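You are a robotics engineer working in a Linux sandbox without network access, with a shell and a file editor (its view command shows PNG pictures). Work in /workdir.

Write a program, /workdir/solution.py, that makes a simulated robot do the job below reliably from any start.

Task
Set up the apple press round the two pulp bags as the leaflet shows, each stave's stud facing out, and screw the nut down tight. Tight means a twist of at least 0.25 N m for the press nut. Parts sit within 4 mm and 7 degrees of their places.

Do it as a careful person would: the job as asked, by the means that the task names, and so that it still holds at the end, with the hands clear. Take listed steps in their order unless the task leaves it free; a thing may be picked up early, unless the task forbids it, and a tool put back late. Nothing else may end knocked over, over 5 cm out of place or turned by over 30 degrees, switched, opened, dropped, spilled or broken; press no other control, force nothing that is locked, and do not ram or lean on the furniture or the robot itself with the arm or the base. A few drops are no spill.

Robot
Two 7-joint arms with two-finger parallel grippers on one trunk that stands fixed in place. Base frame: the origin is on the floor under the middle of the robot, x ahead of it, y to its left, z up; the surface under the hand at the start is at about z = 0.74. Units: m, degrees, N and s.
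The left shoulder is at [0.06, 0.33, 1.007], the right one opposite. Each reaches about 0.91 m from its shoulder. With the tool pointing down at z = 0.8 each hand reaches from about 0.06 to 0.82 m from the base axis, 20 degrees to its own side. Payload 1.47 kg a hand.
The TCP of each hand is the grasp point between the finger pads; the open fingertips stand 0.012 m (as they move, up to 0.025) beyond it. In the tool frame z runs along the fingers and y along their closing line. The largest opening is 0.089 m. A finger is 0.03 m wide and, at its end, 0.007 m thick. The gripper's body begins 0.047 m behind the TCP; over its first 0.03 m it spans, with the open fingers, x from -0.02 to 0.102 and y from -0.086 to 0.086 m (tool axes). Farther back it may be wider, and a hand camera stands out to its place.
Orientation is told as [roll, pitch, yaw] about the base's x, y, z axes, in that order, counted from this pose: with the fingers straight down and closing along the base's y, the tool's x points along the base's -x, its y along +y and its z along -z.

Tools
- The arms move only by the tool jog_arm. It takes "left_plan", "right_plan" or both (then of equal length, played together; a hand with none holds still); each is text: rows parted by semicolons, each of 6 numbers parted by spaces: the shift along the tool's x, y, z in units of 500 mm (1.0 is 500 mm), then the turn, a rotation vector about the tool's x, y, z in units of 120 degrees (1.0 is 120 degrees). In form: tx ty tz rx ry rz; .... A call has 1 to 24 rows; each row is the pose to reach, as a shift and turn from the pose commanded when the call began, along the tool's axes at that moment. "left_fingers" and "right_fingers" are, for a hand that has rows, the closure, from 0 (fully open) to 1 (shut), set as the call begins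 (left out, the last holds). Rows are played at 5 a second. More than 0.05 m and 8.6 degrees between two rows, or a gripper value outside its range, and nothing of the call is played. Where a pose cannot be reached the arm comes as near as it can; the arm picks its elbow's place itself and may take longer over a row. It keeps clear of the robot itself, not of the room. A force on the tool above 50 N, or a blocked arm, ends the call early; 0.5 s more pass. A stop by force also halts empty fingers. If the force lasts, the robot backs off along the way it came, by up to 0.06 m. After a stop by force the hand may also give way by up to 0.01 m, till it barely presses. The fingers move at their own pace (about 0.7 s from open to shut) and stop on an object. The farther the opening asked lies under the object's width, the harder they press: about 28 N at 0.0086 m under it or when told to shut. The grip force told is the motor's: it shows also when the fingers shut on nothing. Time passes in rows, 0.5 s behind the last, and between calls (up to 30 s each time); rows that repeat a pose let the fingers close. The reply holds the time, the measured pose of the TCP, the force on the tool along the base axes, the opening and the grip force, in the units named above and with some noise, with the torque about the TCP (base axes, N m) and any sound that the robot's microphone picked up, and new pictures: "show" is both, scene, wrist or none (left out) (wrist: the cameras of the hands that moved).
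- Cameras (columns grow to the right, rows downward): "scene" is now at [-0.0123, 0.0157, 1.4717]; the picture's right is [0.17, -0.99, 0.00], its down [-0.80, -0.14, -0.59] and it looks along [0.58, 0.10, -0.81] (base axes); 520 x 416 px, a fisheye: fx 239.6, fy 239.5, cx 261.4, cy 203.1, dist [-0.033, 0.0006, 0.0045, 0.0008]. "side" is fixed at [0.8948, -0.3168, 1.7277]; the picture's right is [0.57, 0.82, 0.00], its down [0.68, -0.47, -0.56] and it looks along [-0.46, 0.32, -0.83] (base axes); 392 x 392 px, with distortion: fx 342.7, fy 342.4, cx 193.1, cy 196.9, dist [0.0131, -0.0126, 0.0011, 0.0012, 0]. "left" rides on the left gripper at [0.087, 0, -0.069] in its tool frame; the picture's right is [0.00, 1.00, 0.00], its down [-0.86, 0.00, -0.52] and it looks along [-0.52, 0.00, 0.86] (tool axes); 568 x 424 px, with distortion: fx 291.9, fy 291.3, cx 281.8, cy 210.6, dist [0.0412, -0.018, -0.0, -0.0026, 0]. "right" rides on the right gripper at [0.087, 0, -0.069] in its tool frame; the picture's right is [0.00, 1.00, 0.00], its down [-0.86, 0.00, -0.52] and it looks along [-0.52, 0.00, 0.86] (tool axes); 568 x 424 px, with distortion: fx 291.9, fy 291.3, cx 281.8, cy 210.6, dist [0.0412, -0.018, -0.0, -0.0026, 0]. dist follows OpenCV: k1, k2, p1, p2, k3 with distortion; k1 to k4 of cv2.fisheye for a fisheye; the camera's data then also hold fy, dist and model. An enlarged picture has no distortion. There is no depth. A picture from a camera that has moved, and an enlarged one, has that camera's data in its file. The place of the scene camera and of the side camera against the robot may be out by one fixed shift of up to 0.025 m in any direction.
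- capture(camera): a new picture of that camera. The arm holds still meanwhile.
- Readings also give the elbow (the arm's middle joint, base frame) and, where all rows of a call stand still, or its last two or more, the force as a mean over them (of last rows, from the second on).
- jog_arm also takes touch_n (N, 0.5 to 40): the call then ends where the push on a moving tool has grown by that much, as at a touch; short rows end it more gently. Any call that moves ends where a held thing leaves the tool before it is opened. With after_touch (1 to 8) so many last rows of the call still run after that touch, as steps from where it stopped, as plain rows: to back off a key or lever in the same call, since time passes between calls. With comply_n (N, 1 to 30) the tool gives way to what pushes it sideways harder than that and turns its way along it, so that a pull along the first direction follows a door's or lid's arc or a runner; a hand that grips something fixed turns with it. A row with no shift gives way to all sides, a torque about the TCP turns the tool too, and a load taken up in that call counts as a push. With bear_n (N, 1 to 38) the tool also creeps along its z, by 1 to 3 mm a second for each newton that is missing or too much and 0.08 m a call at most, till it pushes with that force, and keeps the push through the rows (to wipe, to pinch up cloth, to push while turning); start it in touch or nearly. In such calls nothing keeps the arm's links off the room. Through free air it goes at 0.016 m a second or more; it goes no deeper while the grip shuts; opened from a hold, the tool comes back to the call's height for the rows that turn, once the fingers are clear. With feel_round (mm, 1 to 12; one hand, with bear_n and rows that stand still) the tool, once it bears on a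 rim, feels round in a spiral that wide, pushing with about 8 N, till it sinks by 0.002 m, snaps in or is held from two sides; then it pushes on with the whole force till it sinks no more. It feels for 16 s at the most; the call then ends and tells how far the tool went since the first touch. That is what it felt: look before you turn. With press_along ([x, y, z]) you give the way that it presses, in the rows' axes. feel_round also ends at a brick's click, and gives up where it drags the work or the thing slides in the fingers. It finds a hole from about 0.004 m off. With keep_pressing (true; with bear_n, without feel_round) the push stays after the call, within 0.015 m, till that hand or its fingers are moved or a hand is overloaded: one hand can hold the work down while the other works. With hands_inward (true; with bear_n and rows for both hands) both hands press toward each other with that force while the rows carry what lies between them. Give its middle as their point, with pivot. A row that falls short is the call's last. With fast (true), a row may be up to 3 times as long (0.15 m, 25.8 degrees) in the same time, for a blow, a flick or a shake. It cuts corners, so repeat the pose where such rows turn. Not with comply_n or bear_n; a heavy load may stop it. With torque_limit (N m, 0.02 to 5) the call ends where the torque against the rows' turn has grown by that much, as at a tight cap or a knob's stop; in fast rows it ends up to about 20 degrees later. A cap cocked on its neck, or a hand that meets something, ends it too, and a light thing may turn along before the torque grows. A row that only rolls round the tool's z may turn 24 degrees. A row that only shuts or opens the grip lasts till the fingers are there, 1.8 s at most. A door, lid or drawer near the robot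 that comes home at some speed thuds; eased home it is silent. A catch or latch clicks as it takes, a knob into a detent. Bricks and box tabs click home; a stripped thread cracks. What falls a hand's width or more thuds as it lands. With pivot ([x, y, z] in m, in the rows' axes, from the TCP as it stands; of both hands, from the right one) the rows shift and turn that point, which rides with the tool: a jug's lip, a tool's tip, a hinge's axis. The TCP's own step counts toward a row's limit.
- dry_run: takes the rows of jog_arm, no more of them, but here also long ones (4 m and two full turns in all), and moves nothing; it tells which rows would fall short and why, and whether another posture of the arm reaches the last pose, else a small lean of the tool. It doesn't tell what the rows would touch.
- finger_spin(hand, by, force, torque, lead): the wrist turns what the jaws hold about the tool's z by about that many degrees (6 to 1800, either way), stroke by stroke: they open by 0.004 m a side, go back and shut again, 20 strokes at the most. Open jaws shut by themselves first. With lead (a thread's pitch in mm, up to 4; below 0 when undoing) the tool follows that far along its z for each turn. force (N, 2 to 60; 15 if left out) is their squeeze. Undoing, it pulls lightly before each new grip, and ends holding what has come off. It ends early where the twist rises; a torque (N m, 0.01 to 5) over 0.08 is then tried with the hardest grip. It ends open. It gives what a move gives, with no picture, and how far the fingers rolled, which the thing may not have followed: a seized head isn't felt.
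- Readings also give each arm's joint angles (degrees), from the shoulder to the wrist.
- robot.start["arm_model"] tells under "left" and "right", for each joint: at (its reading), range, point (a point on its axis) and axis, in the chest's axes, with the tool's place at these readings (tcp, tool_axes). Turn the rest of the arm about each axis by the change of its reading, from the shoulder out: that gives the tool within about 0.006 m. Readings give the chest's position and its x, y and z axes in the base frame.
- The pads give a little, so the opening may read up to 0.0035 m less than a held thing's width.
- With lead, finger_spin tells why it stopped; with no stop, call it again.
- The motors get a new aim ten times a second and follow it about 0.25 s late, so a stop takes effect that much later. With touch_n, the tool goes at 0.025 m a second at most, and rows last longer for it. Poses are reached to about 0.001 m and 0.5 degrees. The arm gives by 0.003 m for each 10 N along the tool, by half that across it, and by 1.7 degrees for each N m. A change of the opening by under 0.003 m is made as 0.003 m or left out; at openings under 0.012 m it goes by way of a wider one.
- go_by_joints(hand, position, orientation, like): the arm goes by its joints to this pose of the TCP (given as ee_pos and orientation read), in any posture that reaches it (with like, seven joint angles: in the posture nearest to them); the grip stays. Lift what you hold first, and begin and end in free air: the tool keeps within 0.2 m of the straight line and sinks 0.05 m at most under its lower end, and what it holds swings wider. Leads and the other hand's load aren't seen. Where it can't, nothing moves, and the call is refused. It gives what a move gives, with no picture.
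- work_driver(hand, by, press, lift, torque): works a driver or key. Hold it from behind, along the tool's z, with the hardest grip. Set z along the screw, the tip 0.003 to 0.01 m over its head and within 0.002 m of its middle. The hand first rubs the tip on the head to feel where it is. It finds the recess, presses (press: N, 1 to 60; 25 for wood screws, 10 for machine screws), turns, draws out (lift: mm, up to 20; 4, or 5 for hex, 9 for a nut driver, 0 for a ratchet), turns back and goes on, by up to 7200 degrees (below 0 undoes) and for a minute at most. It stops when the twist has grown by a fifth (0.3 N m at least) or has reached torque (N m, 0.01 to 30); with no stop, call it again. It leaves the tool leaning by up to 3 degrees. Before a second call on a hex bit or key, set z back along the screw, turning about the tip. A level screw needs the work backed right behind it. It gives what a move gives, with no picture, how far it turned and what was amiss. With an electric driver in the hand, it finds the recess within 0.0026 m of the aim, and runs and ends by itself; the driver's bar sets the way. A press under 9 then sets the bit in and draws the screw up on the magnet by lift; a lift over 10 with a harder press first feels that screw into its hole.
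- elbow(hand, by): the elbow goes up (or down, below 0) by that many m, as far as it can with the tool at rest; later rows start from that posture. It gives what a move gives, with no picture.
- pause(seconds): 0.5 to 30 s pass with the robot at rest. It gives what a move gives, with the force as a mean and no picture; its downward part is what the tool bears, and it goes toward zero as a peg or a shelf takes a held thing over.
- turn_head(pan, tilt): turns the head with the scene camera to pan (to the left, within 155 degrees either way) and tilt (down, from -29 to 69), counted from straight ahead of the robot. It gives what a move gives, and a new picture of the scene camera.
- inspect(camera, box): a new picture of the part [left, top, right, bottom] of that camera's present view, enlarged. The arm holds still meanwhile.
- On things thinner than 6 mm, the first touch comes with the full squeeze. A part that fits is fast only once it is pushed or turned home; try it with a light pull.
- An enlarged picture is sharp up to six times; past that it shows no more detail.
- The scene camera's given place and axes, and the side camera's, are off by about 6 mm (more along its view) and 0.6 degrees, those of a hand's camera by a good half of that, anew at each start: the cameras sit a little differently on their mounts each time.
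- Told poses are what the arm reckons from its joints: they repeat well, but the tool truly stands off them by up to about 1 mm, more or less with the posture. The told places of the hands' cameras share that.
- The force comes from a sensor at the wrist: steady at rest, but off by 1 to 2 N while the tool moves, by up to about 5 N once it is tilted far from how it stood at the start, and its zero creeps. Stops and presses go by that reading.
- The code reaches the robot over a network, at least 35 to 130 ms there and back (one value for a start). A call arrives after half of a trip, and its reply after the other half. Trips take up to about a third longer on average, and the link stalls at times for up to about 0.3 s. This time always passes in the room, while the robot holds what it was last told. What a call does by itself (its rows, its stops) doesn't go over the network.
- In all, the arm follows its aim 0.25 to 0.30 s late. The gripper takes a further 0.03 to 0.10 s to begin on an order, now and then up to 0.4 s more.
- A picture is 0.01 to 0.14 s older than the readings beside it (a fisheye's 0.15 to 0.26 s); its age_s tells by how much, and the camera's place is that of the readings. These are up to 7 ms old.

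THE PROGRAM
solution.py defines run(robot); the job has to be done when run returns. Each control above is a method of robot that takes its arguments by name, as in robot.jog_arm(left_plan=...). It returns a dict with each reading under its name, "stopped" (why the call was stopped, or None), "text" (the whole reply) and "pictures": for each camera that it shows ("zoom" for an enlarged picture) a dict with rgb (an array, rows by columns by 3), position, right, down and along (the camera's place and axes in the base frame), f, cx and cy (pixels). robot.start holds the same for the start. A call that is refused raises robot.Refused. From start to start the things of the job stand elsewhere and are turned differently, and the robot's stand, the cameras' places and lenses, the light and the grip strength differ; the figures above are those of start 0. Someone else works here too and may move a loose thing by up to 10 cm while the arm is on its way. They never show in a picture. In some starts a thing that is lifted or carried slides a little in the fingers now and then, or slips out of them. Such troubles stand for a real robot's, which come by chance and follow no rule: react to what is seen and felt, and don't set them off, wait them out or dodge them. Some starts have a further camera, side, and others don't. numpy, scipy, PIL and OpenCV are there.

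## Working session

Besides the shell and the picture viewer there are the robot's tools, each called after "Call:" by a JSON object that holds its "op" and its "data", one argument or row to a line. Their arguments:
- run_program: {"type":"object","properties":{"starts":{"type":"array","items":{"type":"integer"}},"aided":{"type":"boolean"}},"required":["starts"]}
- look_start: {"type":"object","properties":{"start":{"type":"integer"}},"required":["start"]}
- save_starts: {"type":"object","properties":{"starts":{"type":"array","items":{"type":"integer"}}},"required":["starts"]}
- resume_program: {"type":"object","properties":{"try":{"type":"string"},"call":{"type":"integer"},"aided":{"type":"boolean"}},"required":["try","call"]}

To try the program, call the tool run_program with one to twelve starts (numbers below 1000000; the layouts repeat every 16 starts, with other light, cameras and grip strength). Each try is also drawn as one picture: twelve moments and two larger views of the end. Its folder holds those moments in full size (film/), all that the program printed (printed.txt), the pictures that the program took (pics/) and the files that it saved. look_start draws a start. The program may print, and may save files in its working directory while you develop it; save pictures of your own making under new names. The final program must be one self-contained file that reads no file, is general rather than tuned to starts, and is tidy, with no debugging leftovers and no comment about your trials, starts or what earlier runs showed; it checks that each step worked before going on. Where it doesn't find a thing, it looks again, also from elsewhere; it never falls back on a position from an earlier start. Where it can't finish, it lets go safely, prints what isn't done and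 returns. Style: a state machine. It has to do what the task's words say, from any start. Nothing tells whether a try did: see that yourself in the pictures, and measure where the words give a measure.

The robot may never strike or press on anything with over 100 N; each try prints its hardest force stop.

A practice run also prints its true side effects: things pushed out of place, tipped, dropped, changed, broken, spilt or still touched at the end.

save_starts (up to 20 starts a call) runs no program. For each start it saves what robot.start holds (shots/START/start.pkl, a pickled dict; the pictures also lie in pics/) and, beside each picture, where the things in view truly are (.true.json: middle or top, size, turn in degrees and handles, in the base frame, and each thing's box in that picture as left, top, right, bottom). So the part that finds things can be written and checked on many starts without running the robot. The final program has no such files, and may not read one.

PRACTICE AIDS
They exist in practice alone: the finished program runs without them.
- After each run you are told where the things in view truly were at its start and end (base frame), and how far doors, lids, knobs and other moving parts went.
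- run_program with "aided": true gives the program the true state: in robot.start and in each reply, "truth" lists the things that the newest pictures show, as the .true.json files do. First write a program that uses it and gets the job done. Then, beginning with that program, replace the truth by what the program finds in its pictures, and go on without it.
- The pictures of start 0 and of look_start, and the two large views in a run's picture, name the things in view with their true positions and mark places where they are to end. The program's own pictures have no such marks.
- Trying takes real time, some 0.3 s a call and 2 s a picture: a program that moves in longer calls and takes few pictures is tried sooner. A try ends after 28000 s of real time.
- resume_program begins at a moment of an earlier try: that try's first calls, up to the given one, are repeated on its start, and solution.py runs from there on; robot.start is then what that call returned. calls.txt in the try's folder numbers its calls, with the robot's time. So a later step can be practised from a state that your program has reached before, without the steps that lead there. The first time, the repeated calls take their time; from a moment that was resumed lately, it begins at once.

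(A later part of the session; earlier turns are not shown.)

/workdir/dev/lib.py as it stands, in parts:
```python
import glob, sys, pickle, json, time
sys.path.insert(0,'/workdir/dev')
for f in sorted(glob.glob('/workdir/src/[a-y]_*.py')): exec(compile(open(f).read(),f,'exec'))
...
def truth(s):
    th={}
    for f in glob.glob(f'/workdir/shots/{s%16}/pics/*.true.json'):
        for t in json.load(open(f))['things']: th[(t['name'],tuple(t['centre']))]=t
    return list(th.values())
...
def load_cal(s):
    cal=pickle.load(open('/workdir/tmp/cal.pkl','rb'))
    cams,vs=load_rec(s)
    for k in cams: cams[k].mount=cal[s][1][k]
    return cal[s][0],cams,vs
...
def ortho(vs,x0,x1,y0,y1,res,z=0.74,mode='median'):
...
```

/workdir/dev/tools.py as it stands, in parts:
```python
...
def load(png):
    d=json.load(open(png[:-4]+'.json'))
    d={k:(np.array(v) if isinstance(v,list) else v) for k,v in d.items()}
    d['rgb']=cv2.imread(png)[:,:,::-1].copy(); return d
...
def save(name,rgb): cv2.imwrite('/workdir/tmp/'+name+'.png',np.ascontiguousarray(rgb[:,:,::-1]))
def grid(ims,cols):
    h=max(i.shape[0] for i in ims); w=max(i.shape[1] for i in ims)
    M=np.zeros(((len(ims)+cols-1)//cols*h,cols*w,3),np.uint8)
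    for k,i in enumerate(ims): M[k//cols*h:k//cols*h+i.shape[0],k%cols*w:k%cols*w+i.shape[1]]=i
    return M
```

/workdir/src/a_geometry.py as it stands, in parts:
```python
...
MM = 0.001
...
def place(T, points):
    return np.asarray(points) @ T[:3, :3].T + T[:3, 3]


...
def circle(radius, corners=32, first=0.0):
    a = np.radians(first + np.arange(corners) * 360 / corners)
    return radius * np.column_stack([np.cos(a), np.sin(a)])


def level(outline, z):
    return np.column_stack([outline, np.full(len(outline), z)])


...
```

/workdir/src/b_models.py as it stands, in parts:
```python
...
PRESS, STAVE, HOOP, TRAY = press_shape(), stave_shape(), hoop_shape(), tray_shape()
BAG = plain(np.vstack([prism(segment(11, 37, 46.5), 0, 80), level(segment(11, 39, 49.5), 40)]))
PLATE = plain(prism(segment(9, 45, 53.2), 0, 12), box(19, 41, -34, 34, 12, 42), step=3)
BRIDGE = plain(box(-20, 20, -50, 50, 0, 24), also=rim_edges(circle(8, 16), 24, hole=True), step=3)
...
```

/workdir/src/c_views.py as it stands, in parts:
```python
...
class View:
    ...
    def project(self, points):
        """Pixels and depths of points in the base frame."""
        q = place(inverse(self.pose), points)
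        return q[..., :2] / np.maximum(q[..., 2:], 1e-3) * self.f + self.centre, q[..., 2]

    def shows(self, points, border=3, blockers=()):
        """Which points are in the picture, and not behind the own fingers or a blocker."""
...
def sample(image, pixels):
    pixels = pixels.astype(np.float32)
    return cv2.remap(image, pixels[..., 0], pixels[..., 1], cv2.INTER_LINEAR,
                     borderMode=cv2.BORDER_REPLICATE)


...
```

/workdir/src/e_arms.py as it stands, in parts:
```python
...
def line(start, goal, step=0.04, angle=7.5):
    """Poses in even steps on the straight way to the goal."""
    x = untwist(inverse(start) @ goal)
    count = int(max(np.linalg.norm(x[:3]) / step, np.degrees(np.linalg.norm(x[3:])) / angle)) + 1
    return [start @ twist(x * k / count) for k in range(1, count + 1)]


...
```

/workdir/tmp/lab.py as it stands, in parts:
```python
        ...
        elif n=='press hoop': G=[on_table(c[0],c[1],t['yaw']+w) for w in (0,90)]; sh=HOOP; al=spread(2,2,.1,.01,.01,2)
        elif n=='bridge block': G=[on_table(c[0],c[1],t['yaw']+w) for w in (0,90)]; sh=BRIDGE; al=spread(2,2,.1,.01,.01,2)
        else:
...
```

View /workdir/tmp/a.png

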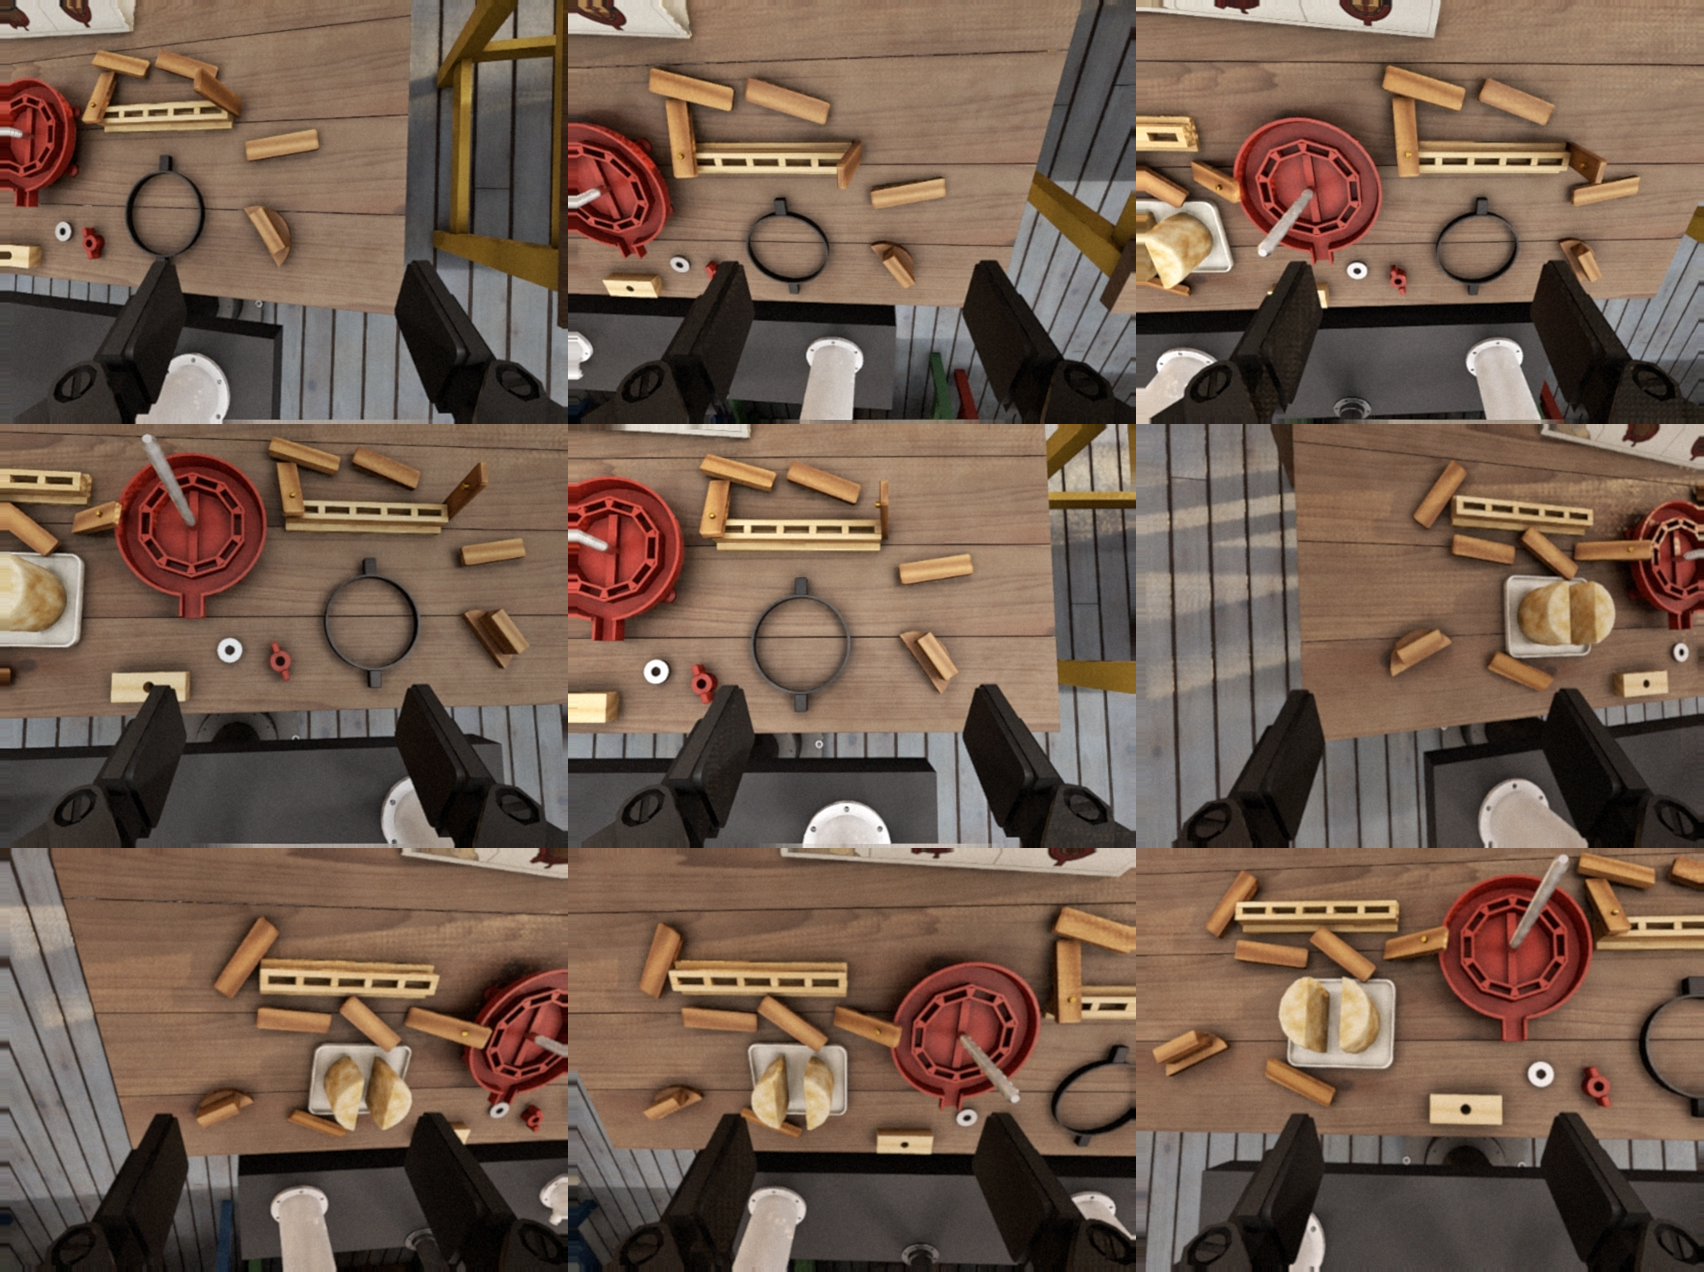

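```bash
cd /workdir && cat > tmp/v2.py <<'EOF'
import sys; sys.path.insert(0,'/workdir/dev')
from lib import *
ims=[]
for s in map(int,sys.argv[1:]):
    P,cams,vs=load_cal(s)
    sv=[v for v in vs if v.tag=='survey']
    im=ortho(sv,.18,.85,-.72,.72,.00165,z=.752).copy()
    cv2.putText(im,str(s),(5,20),0,.7,(255,255,0),2); ims.append(im)
save('a',grid(ims,2))
EOF
python3 tmp/v2.py 16 17 18 19 20 21 22 23 && cp tmp/a.png tmp/b.png && python3 tmp/v2.py 24 25 26 27 28 29 30 31
```

```text
(no output)
```

View /workdir/tmp/b.png

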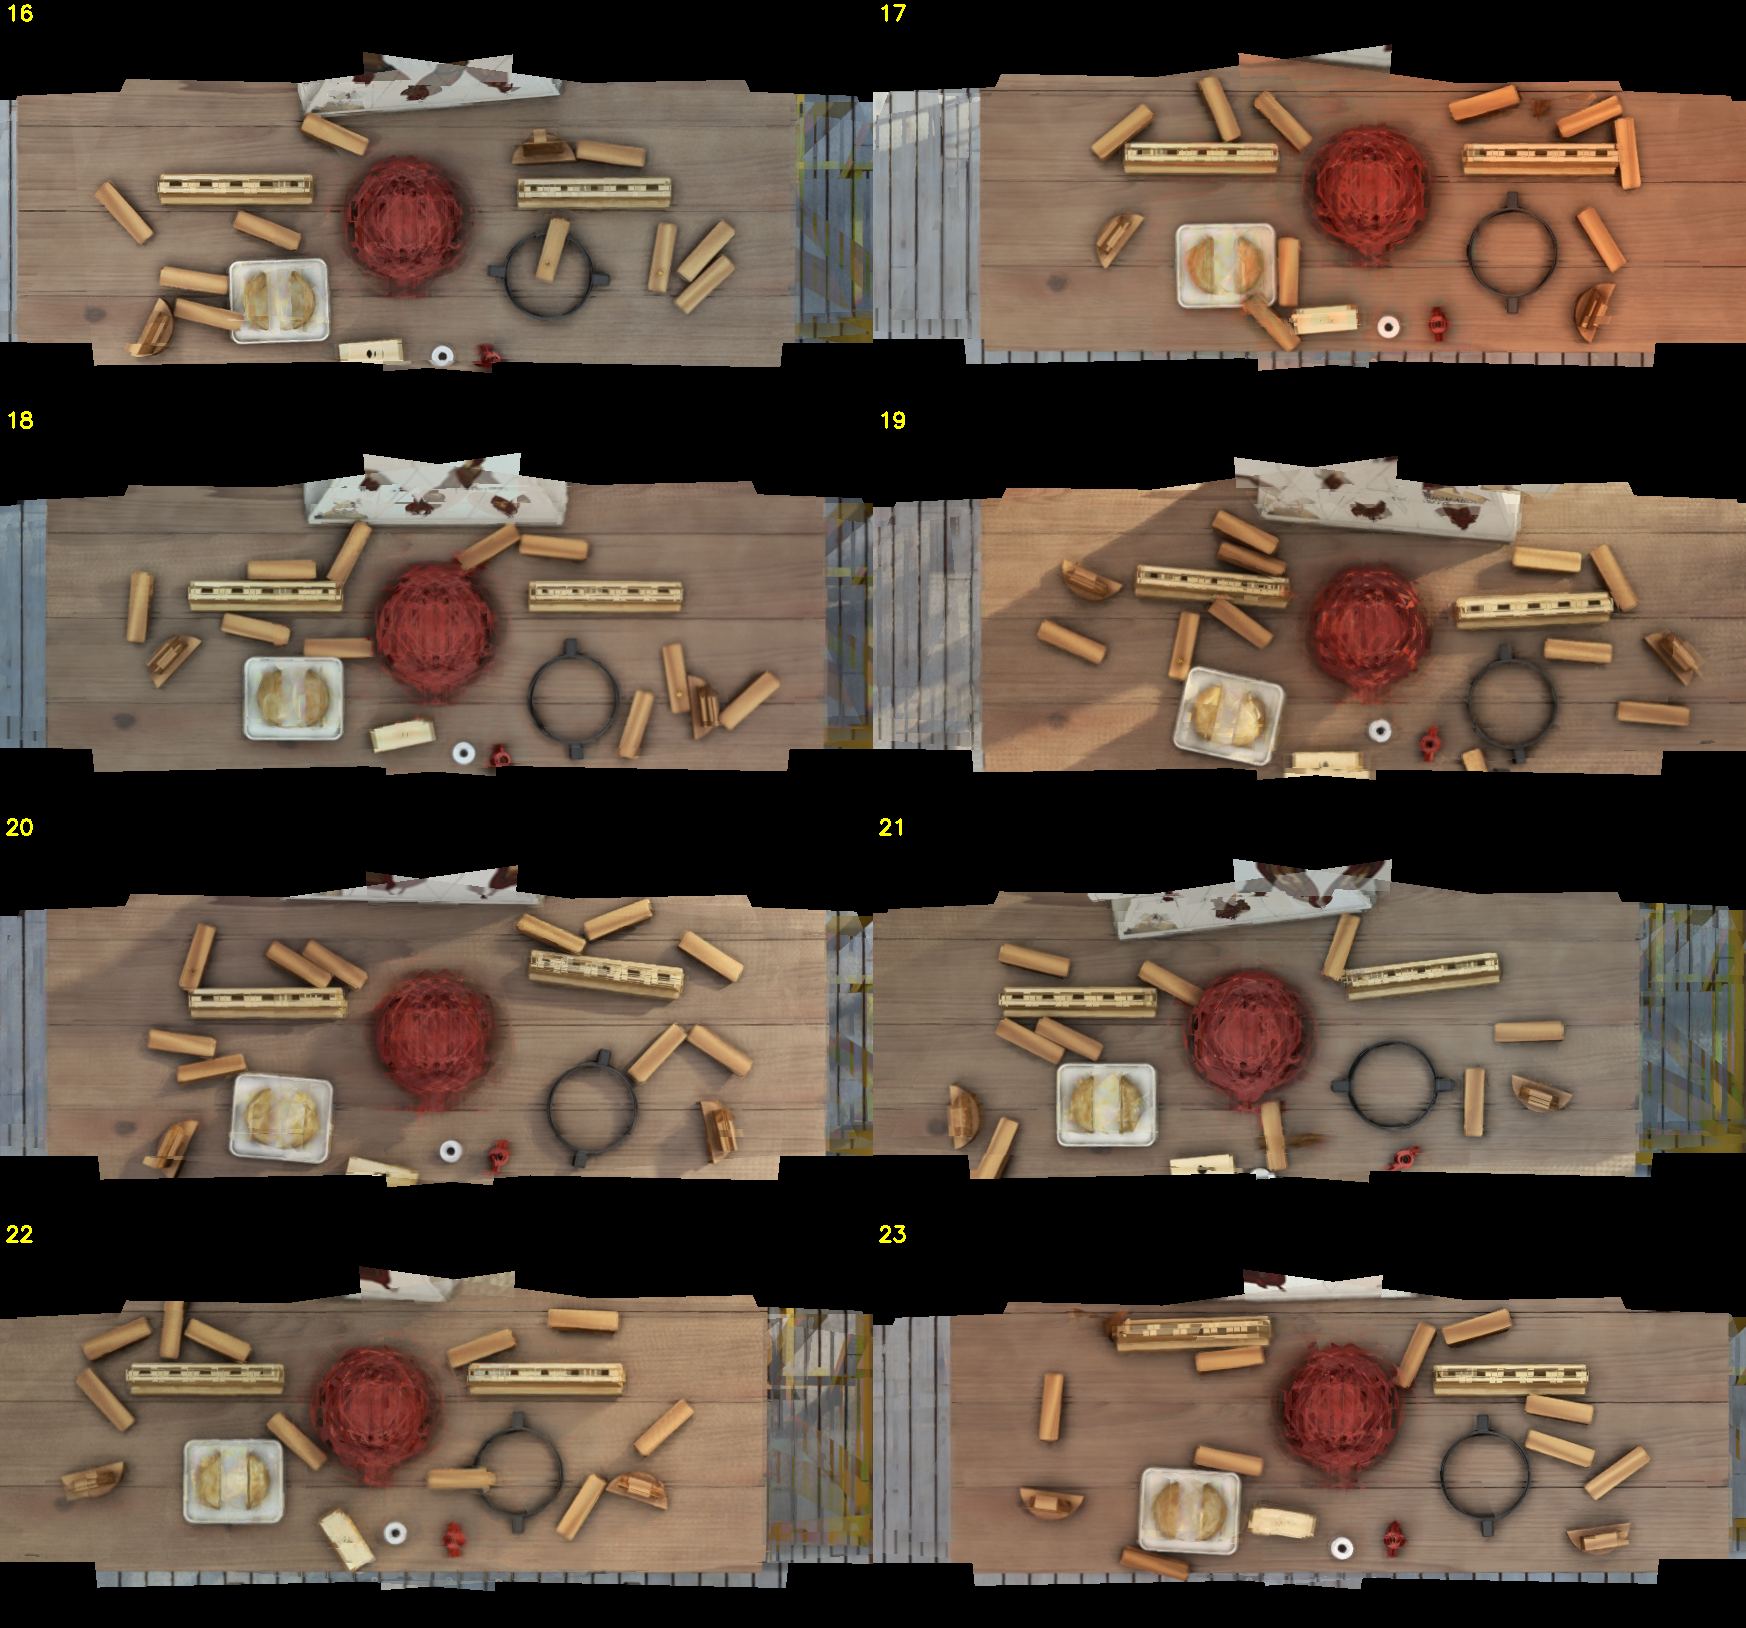

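View /workdir/tmp/a.png

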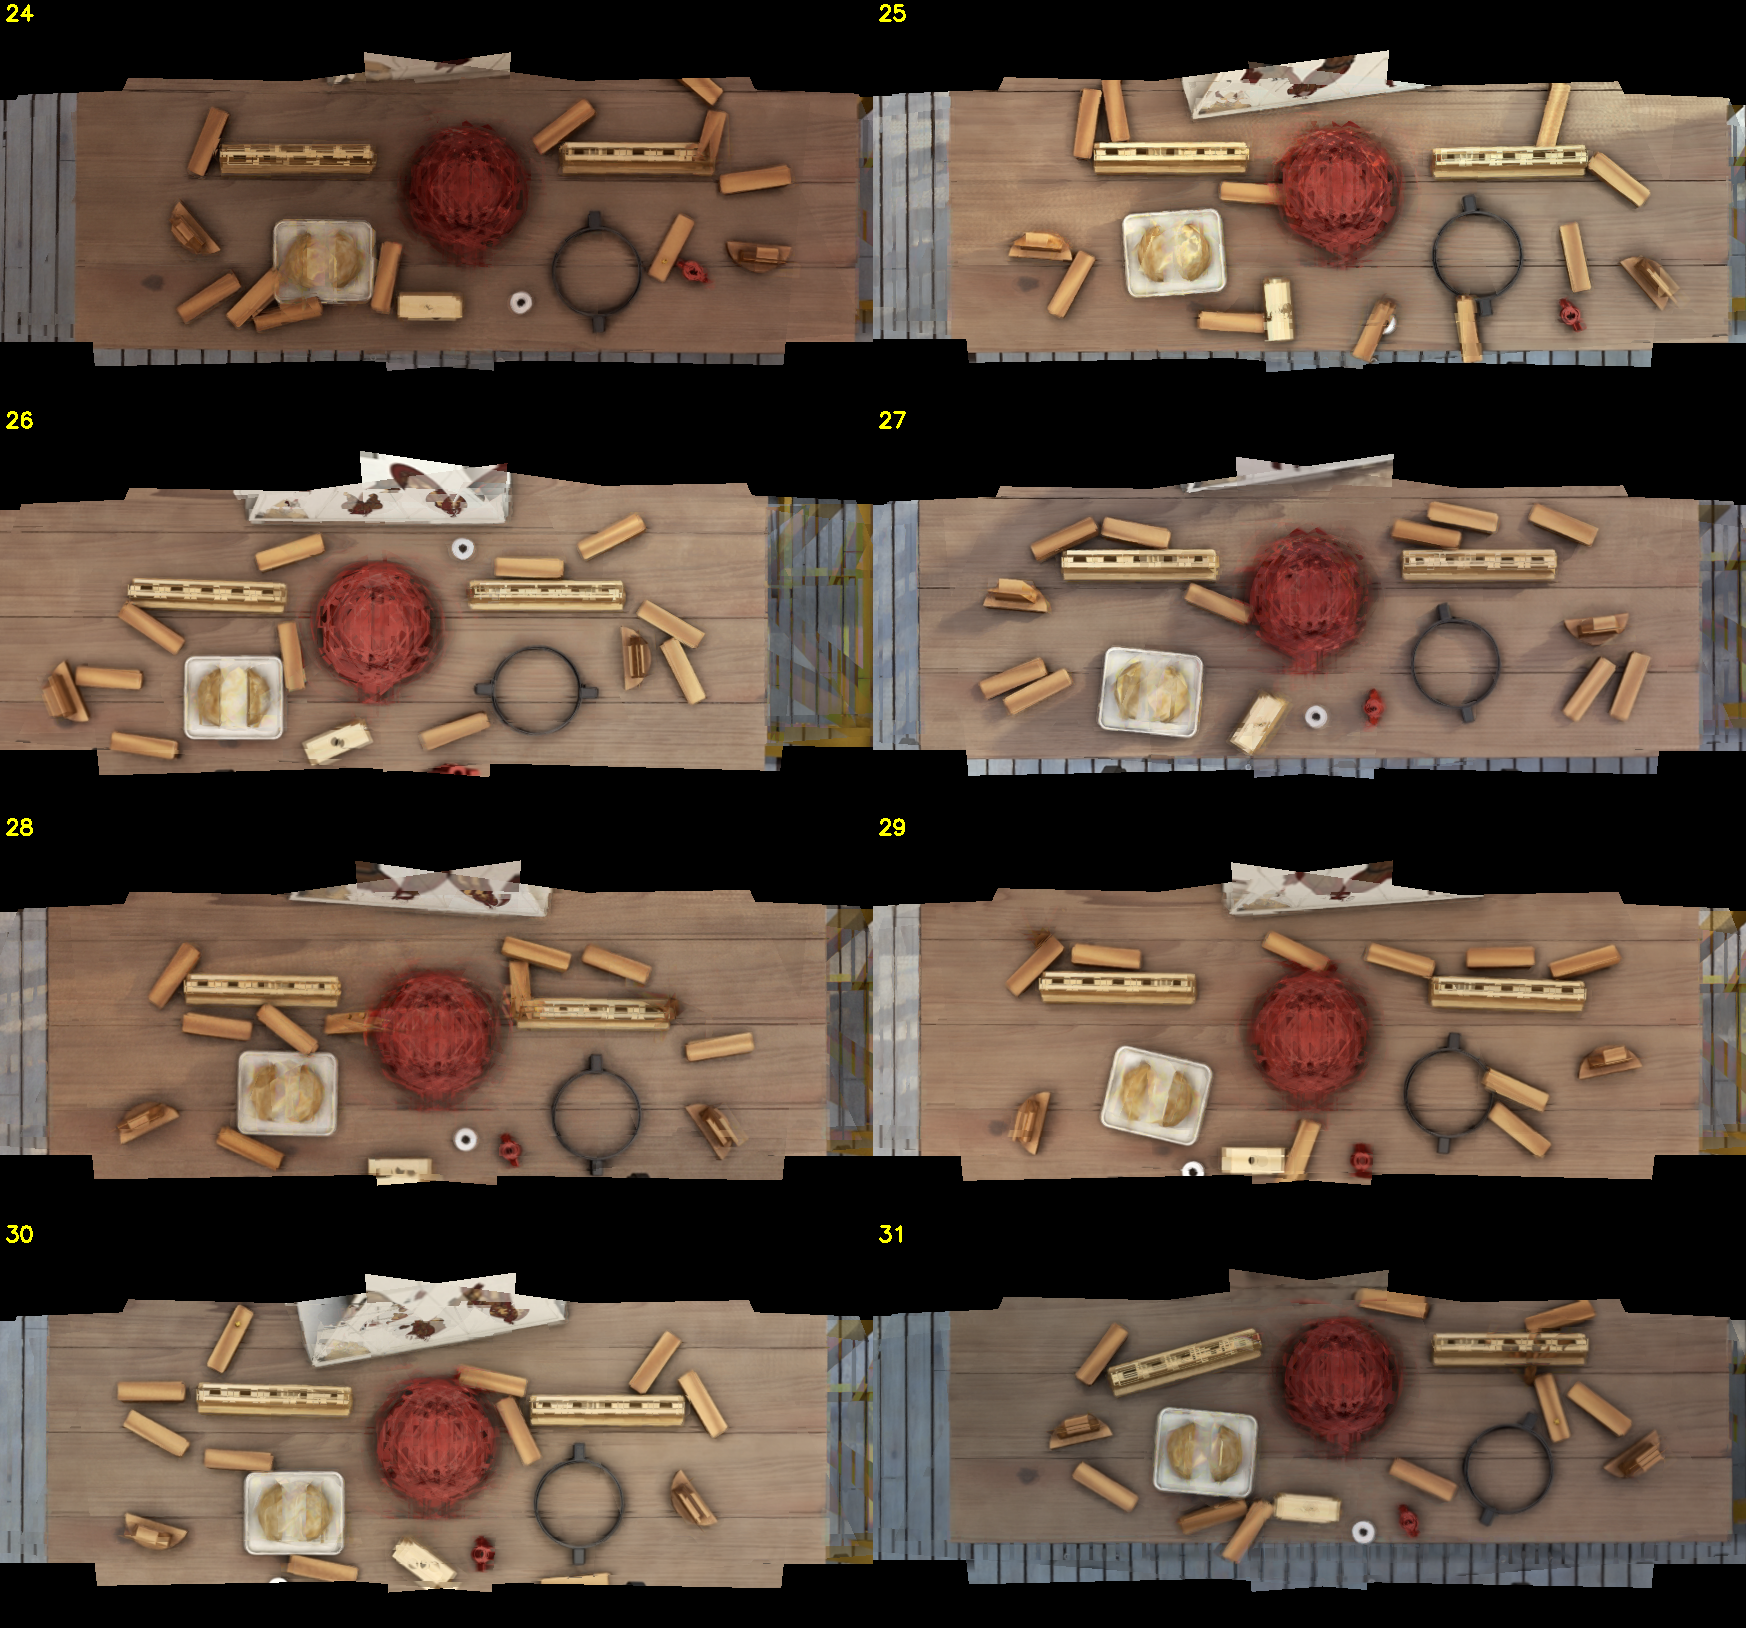

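```bash
cd /workdir && cat > tmp/v3.py <<'EOF'
import sys; sys.path.insert(0,'/workdir/dev')
from lib import *
ims=[]
for s in range(16,32):
    P,cams,vs=load_cal(s)
    sv=[v for v in vs if v.tag=='survey']
    for v in (sv[3],):
        im=cv2.resize(v.rgb[190:330,30:470],None,fx=1.9,fy=1.9,interpolation=cv2.INTER_CUBIC)
        cv2.putText(im,str(s),(5,20),0,.7,(255,255,0),2); ims.append(im)
    print(s,[(t['centre'],t['yaw'],t['tilt']) for t in truth(s) if t['name']=='bridge block'])
save('a',grid(ims,2))
EOF
python3 tmp/v3.py
```

```text
16 [([0.269, 0.107, 0.752], -85.0, 0)]
17 [([0.325, -0.027, 0.752], 95.0, 0)]
18 [([0.311, 0.056, 0.752], -78.0, 0)]
19 [([0.261, -0.025, 0.752], -90.0, 0)]
20 [([0.255, 0.098, 0.752], 76.0, 0)]
21 [([0.265, 0.174, 0.752], 96.0, 0)]
22 [([0.325, 0.15, 0.752], -147.0, 0)]
23 [([0.357, 0.045, 0.752], -100.0, 0)]
24 [([0.345, 0.01, 0.752], -90.0, 0)]
25 [([0.34, 0.053, 0.752], -176.0, 0)]
26 [([0.297, 0.165, 0.752], -66.0, 0)]
27 [([0.33, 0.086, 0.752], -33.0, 0)]
28 [([0.262, 0.063, 0.752], -90.0, 0)]
29 [([0.28, 0.094, 0.752], 90.0, 0)]
30 [([0.286, 0.021, 0.752], 53.0, 0)]
31 [([0.378, 0.005, 0.752], -95.0, 0)]
```

View /workdir/tmp/a.png

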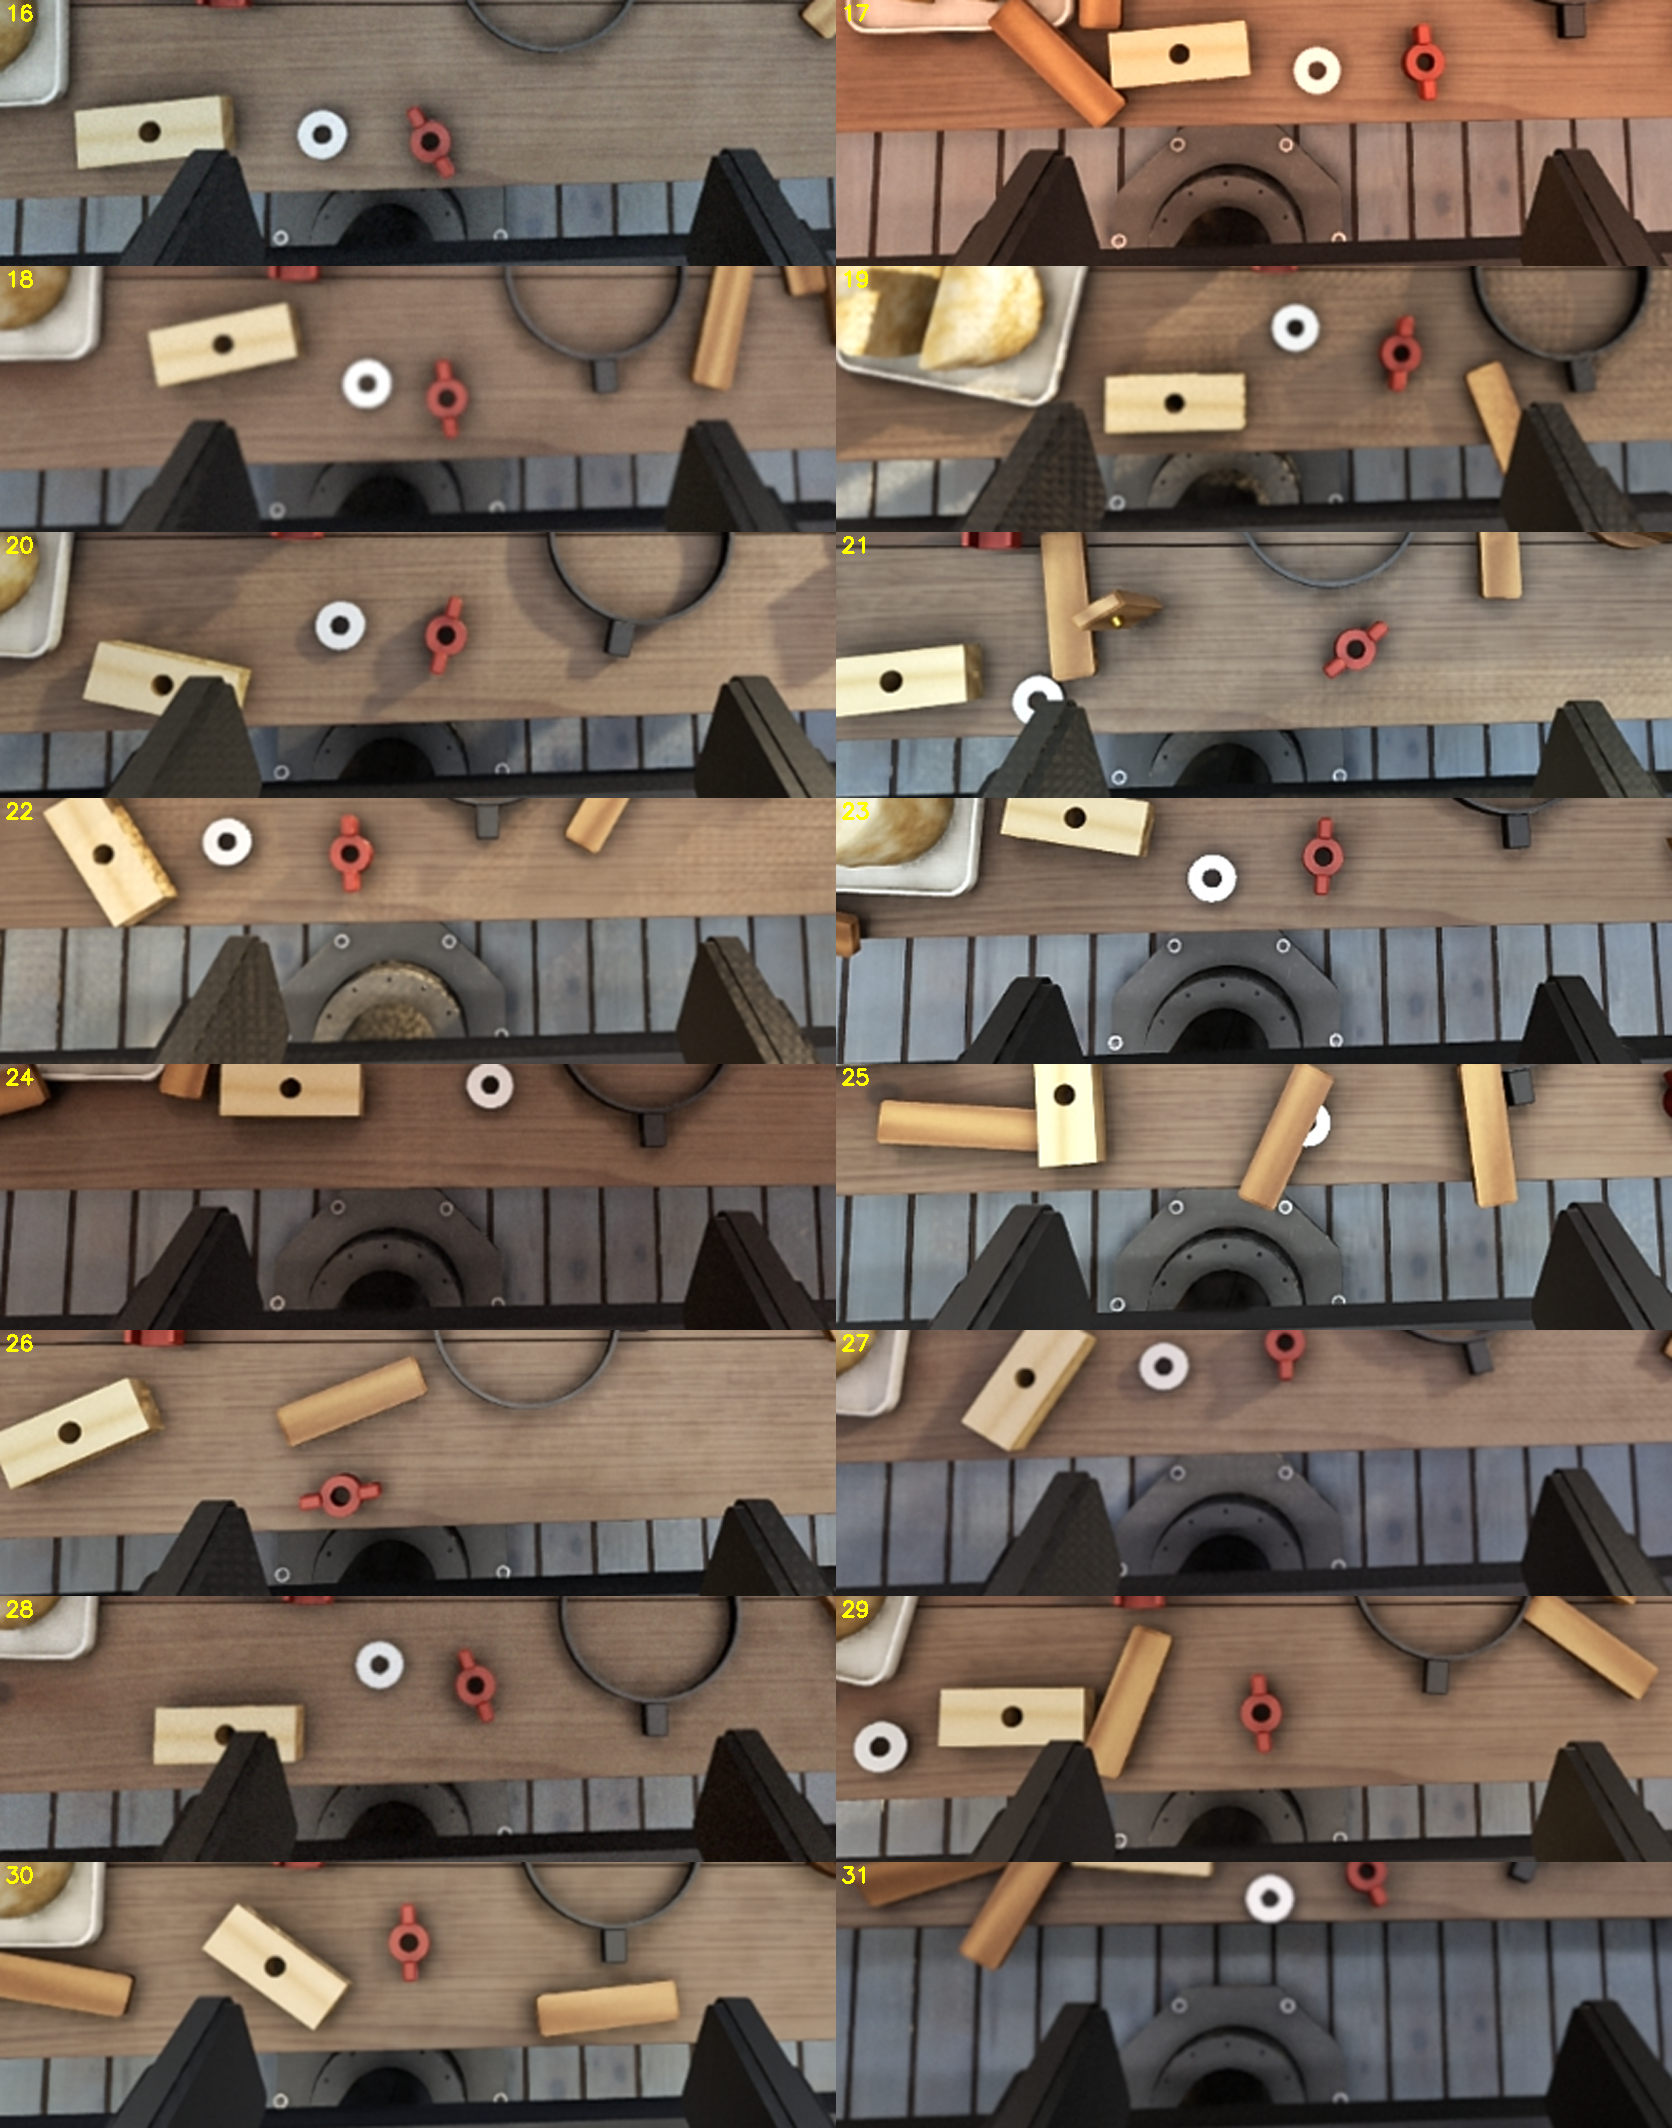

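```bash
cd /workdir && cat > tmp/col.py <<'EOF'
import sys; sys.path.insert(0,'/workdir/dev')
from lib import *
lab=pickle.load(open('tmp/lab.pkl','rb'))
SH={'press':PRESS,'pulp bag':BAG,'half plate':PLATE,'press hoop':HOOP,'bridge block':BRIDGE,'stave':STAVE}
rng=np.random.default_rng(0)
data={}
def feat(rgb):
    L=np.log(rgb+6.0); return np.stack([L[...,0]-L[...,1],L[...,1]-L[...,2],L.mean(-1)],-1)
for s in range(16,32):
    P,cams,vs=load_cal(s); sv=[v for v in vs if v.tag=='survey']
    bodies=[(SH[n],T) for n,T in lab[s]]
    for side in cams:
        tb=[]
        G=np.stack(np.meshgrid(np.arange(-.24,.12,.01),np.arange(-.55,.55,.01),[0]),-1).reshape(-1,3)+P[:3,3]
        for v in sv:
            if v.side==side:
                ok=v.shows(G,3); tb.append(sample(v.smooth,v.project(G[ok])[0][None])[0])
        tb=feat(np.vstack(tb)); ref=np.median(tb,0)
        print(s,side,ref.round(2),(np.percentile(tb,75,0)-np.percentile(tb,25,0)).round(2),end=' | ')
        data.setdefault('table',[]).append(tb[::8]-ref)
        loc={}
        for n,T in lab[s]:
            sh=SH[n]
            if n=='stave': pts=np.array([(x,y,z) for x in (-5,5) for y in (-10,-5,0,5,10) for z in range(-48,49,16)])*MM
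            elif n=='half plate': pts=np.array([(x,y,42) for x in (24,30,36) for y in range(-28,29,8)]+[(x,y,12) for x,y in ((13,40),(13,-40),(47,0),(47,10),(47,-10),(25,41),(25,-41))])*MM
            elif n=='pulp bag': pts=np.array([(x,y,80) for x in (18,26,34) for y in range(-24,25,8)])*MM
            elif n=='bridge block': pts=np.array([(x,y,24) for x in (-14,0,14) for y in (-40,-20,20,40)])*MM
            elif n=='press hoop': pts=np.array([(0,y,13) for y in (-90,-85,85,90)])*MM
            else: pts=level(np.vstack([circle(86,16),circle(35,8,20)]),36)*MM
            for v in sv:
                if v.side==side:
                    q=place(T,pts); ok=v.shows(q,3,bodies)
                    if ok.any(): loc.setdefault(n,[]).append(feat(sample(v.smooth,v.project(q[ok])[0][None])[0])-ref)
        for n in loc: data.setdefault(n,[]).append(np.vstack(loc[n]))
        print('stave',np.median(np.vstack(loc['stave']),0).round(2))
cols={'table':(160,160,160),'stave':(255,140,0),'half plate':(0,255,0),'pulp bag':(255,255,0),'bridge block':(0,255,255),'press hoop':(80,80,255),'press':(255,0,0)}
ims=[]
for a,b,ra,rb in ((0,1,(-.5,1.2),(-.5,.8)),(1,2,(-.5,.8),(-1.6,1)),(0,2,(-.5,1.2),(-1.6,1))):
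    im=np.zeros((570,570,3),np.uint8)
    for g in np.arange(-2,2,.2):
        x=int((g-ra[0])/(ra[1]-ra[0])*570); y=int((rb[1]-g)/(rb[1]-rb[0])*570); c=(90,)*3 if abs(g)<.01 else (35,)*3
        cv2.line(im,(x,0),(x,570),c); cv2.line(im,(0,y),(570,y),c)
    for n,c in cols.items():
        D=np.vstack(data[n]); D=D[rng.permutation(len(D))[:6000 if n in('table','stave') else 1500]]
        x=((D[:,a]-ra[0])/(ra[1]-ra[0])*570).astype(int).clip(0,569); y=((rb[1]-D[:,b])/(rb[1]-rb[0])*570).astype(int).clip(0,569); im[y,x]=c
    ims.append(im)
for n in cols: D=np.vstack(data[n]); print(n,np.percentile(D,[2,16,50,84,98],0).T.round(2).tolist())
save('a',grid(ims,3))
EOF
python3 tmp/col.py
```

```text
16 right [0.11 0.12 4.71] [0.06 0.04 0.42] | stave [0.06 0.19 0.26]
16 left [0.16 0.15 4.78] [0.09 0.05 0.46] | stave [0.06 0.2  0.23]
17 right [0.43 0.31 4.7 ] [0.1  0.05 0.42] | stave [0.07 0.22 0.19]
17 left [0.2  0.19 4.77] [0.07 0.06 0.38] | stave [0.07 0.22 0.16]
18 right [0.19 0.15 4.72] [0.07 0.04 0.38] | stave [0.09 0.2  0.19]
18 left [0.11 0.13 4.68] [0.09 0.05 0.4 ] | stave [0.08 0.22 0.25]
19 right [0.22 0.21 4.62] [0.09 0.09 0.44] | stave [0.07 0.21 0.29]
19 left [0.25 0.23 4.62] [0.09 0.1  0.47] | stave [0.11 0.21 0.15]
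20 right [0.18 0.18 4.72] [0.07 0.06 0.46] | stave [0.06 0.2  0.3 ]
20 left [0.17 0.16 4.67] [0.09 0.08 0.44] | stave [0.1  0.22 0.19]
21 right [0.1  0.11 4.8 ] [0.06 0.04 0.37] | stave [0.12 0.22 0.15]
21 left [0.16 0.16 4.68] [0.11 0.07 0.43] | stave [0.11 0.21 0.19]
22 right [0.21 0.22 4.81] [0.06 0.05 0.38] | stave [0.07 0.2  0.2 ]
22 left [0.16 0.18 4.65] [0.09 0.06 0.42] | stave [0.06 0.2  0.23]
23 right [0.16 0.14 4.78] [0.08 0.04 0.42] | stave [0.09 0.22 0.23]
23 left [0.24 0.19 4.7 ] [0.07 0.03 0.34] | stave [0.1  0.25 0.16]
24 right [0.31 0.22 4.42] [0.1  0.06 0.49] | stave [0.1  0.23 0.3 ]
24 left [0.3  0.24 4.31] [0.13 0.12 0.48] | stave [0.12 0.23 0.25]
25 right [0.16 0.16 4.85] [0.08 0.05 0.4 ] | stave [0.06 0.21 0.23]
25 left [0.23 0.21 4.81] [0.08 0.08 0.43] | stave [0.07 0.2  0.18]
26 right [0.18 0.17 4.86] [0.06 0.04 0.34] | stave [0.05 0.2  0.2 ]
26 left [0.23 0.19 4.78] [0.09 0.05 0.36] | stave [0.04 0.2  0.22]
27 right [0.21 0.14 4.72] [0.08 0.06 0.45] | stave [0.06 0.19 0.25]
27 left [0.18 0.15 4.8 ] [0.1  0.08 0.47] | stave [0.09 0.21 0.19]
28 right [0.21 0.18 4.73] [0.08 0.04 0.42] | stave [0.08 0.25 0.16]
28 left [0.27 0.22 4.67] [0.11 0.08 0.4 ] | stave [0.09 0.24 0.15]
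29 right [0.24 0.2  4.68] [0.07 0.03 0.43] | stave [0.06 0.21 0.23]
29 left [0.23 0.2  4.79] [0.08 0.04 0.37] | stave [0.07 0.21 0.13]
30 right [0.17 0.18 4.87] [0.08 0.04 0.41] | stave [0.08 0.18 0.17]
30 left [0.18 0.18 4.78] [0.09 0.06 0.39] | stave [0.06 0.18 0.24]
31 right [0.2  0.14 4.51] [0.1  0.06 0.45] | stave [0.13 0.25 0.22]
31 left [0.14 0.14 4.6 ] [0.09 0.09 0.4 ] | stave [0.13 0.22 0.23]
table [[-0.17, -0.03, -0.0, 0.17, 1.15], [-0.13, -0.04, 0.0, 0.12, 0.33], [-1.62, -0.47, 0.0, 0.22, 0.65]]
stave [[-0.02, 0.03, 0.08, 0.14, 0.25], [0.13, 0.17, 0.21, 0.25, 0.39], [-0.56, 0.05, 0.21, 0.35, 0.47]]
half plate [[-0.03, 0.0, 0.05, 0.11, 0.16], [0.11, 0.14, 0.17, 0.2, 0.23], [-0.31, 0.11, 0.28, 0.39, 0.49]]
pulp bag [[-0.22, -0.16, -0.13, -0.09, -0.06], [-0.08, -0.03, 0.04, 0.14, 0.23], [0.43, 0.53, 0.62, 0.71, 0.83]]
bridge block [[-0.18, -0.15, -0.12, -0.09, -0.06], [-0.03, -0.02, 0.02, 0.08, 0.13], [0.38, 0.55, 0.63, 0.71, 0.82]]
press hoop [[-0.19, -0.18, -0.17, -0.15, -0.14], [-0.21, -0.19, -0.17, -0.15, -0.12], [-0.6, -0.5, -0.38, -0.24, -0.08]]
press [[0.32, 0.49, 0.62, 0.74, 0.87], [-0.15, -0.11, -0.07, -0.03, 0.02], [-0.83, -0.59, -0.37, -0.17, 0.05]]
```

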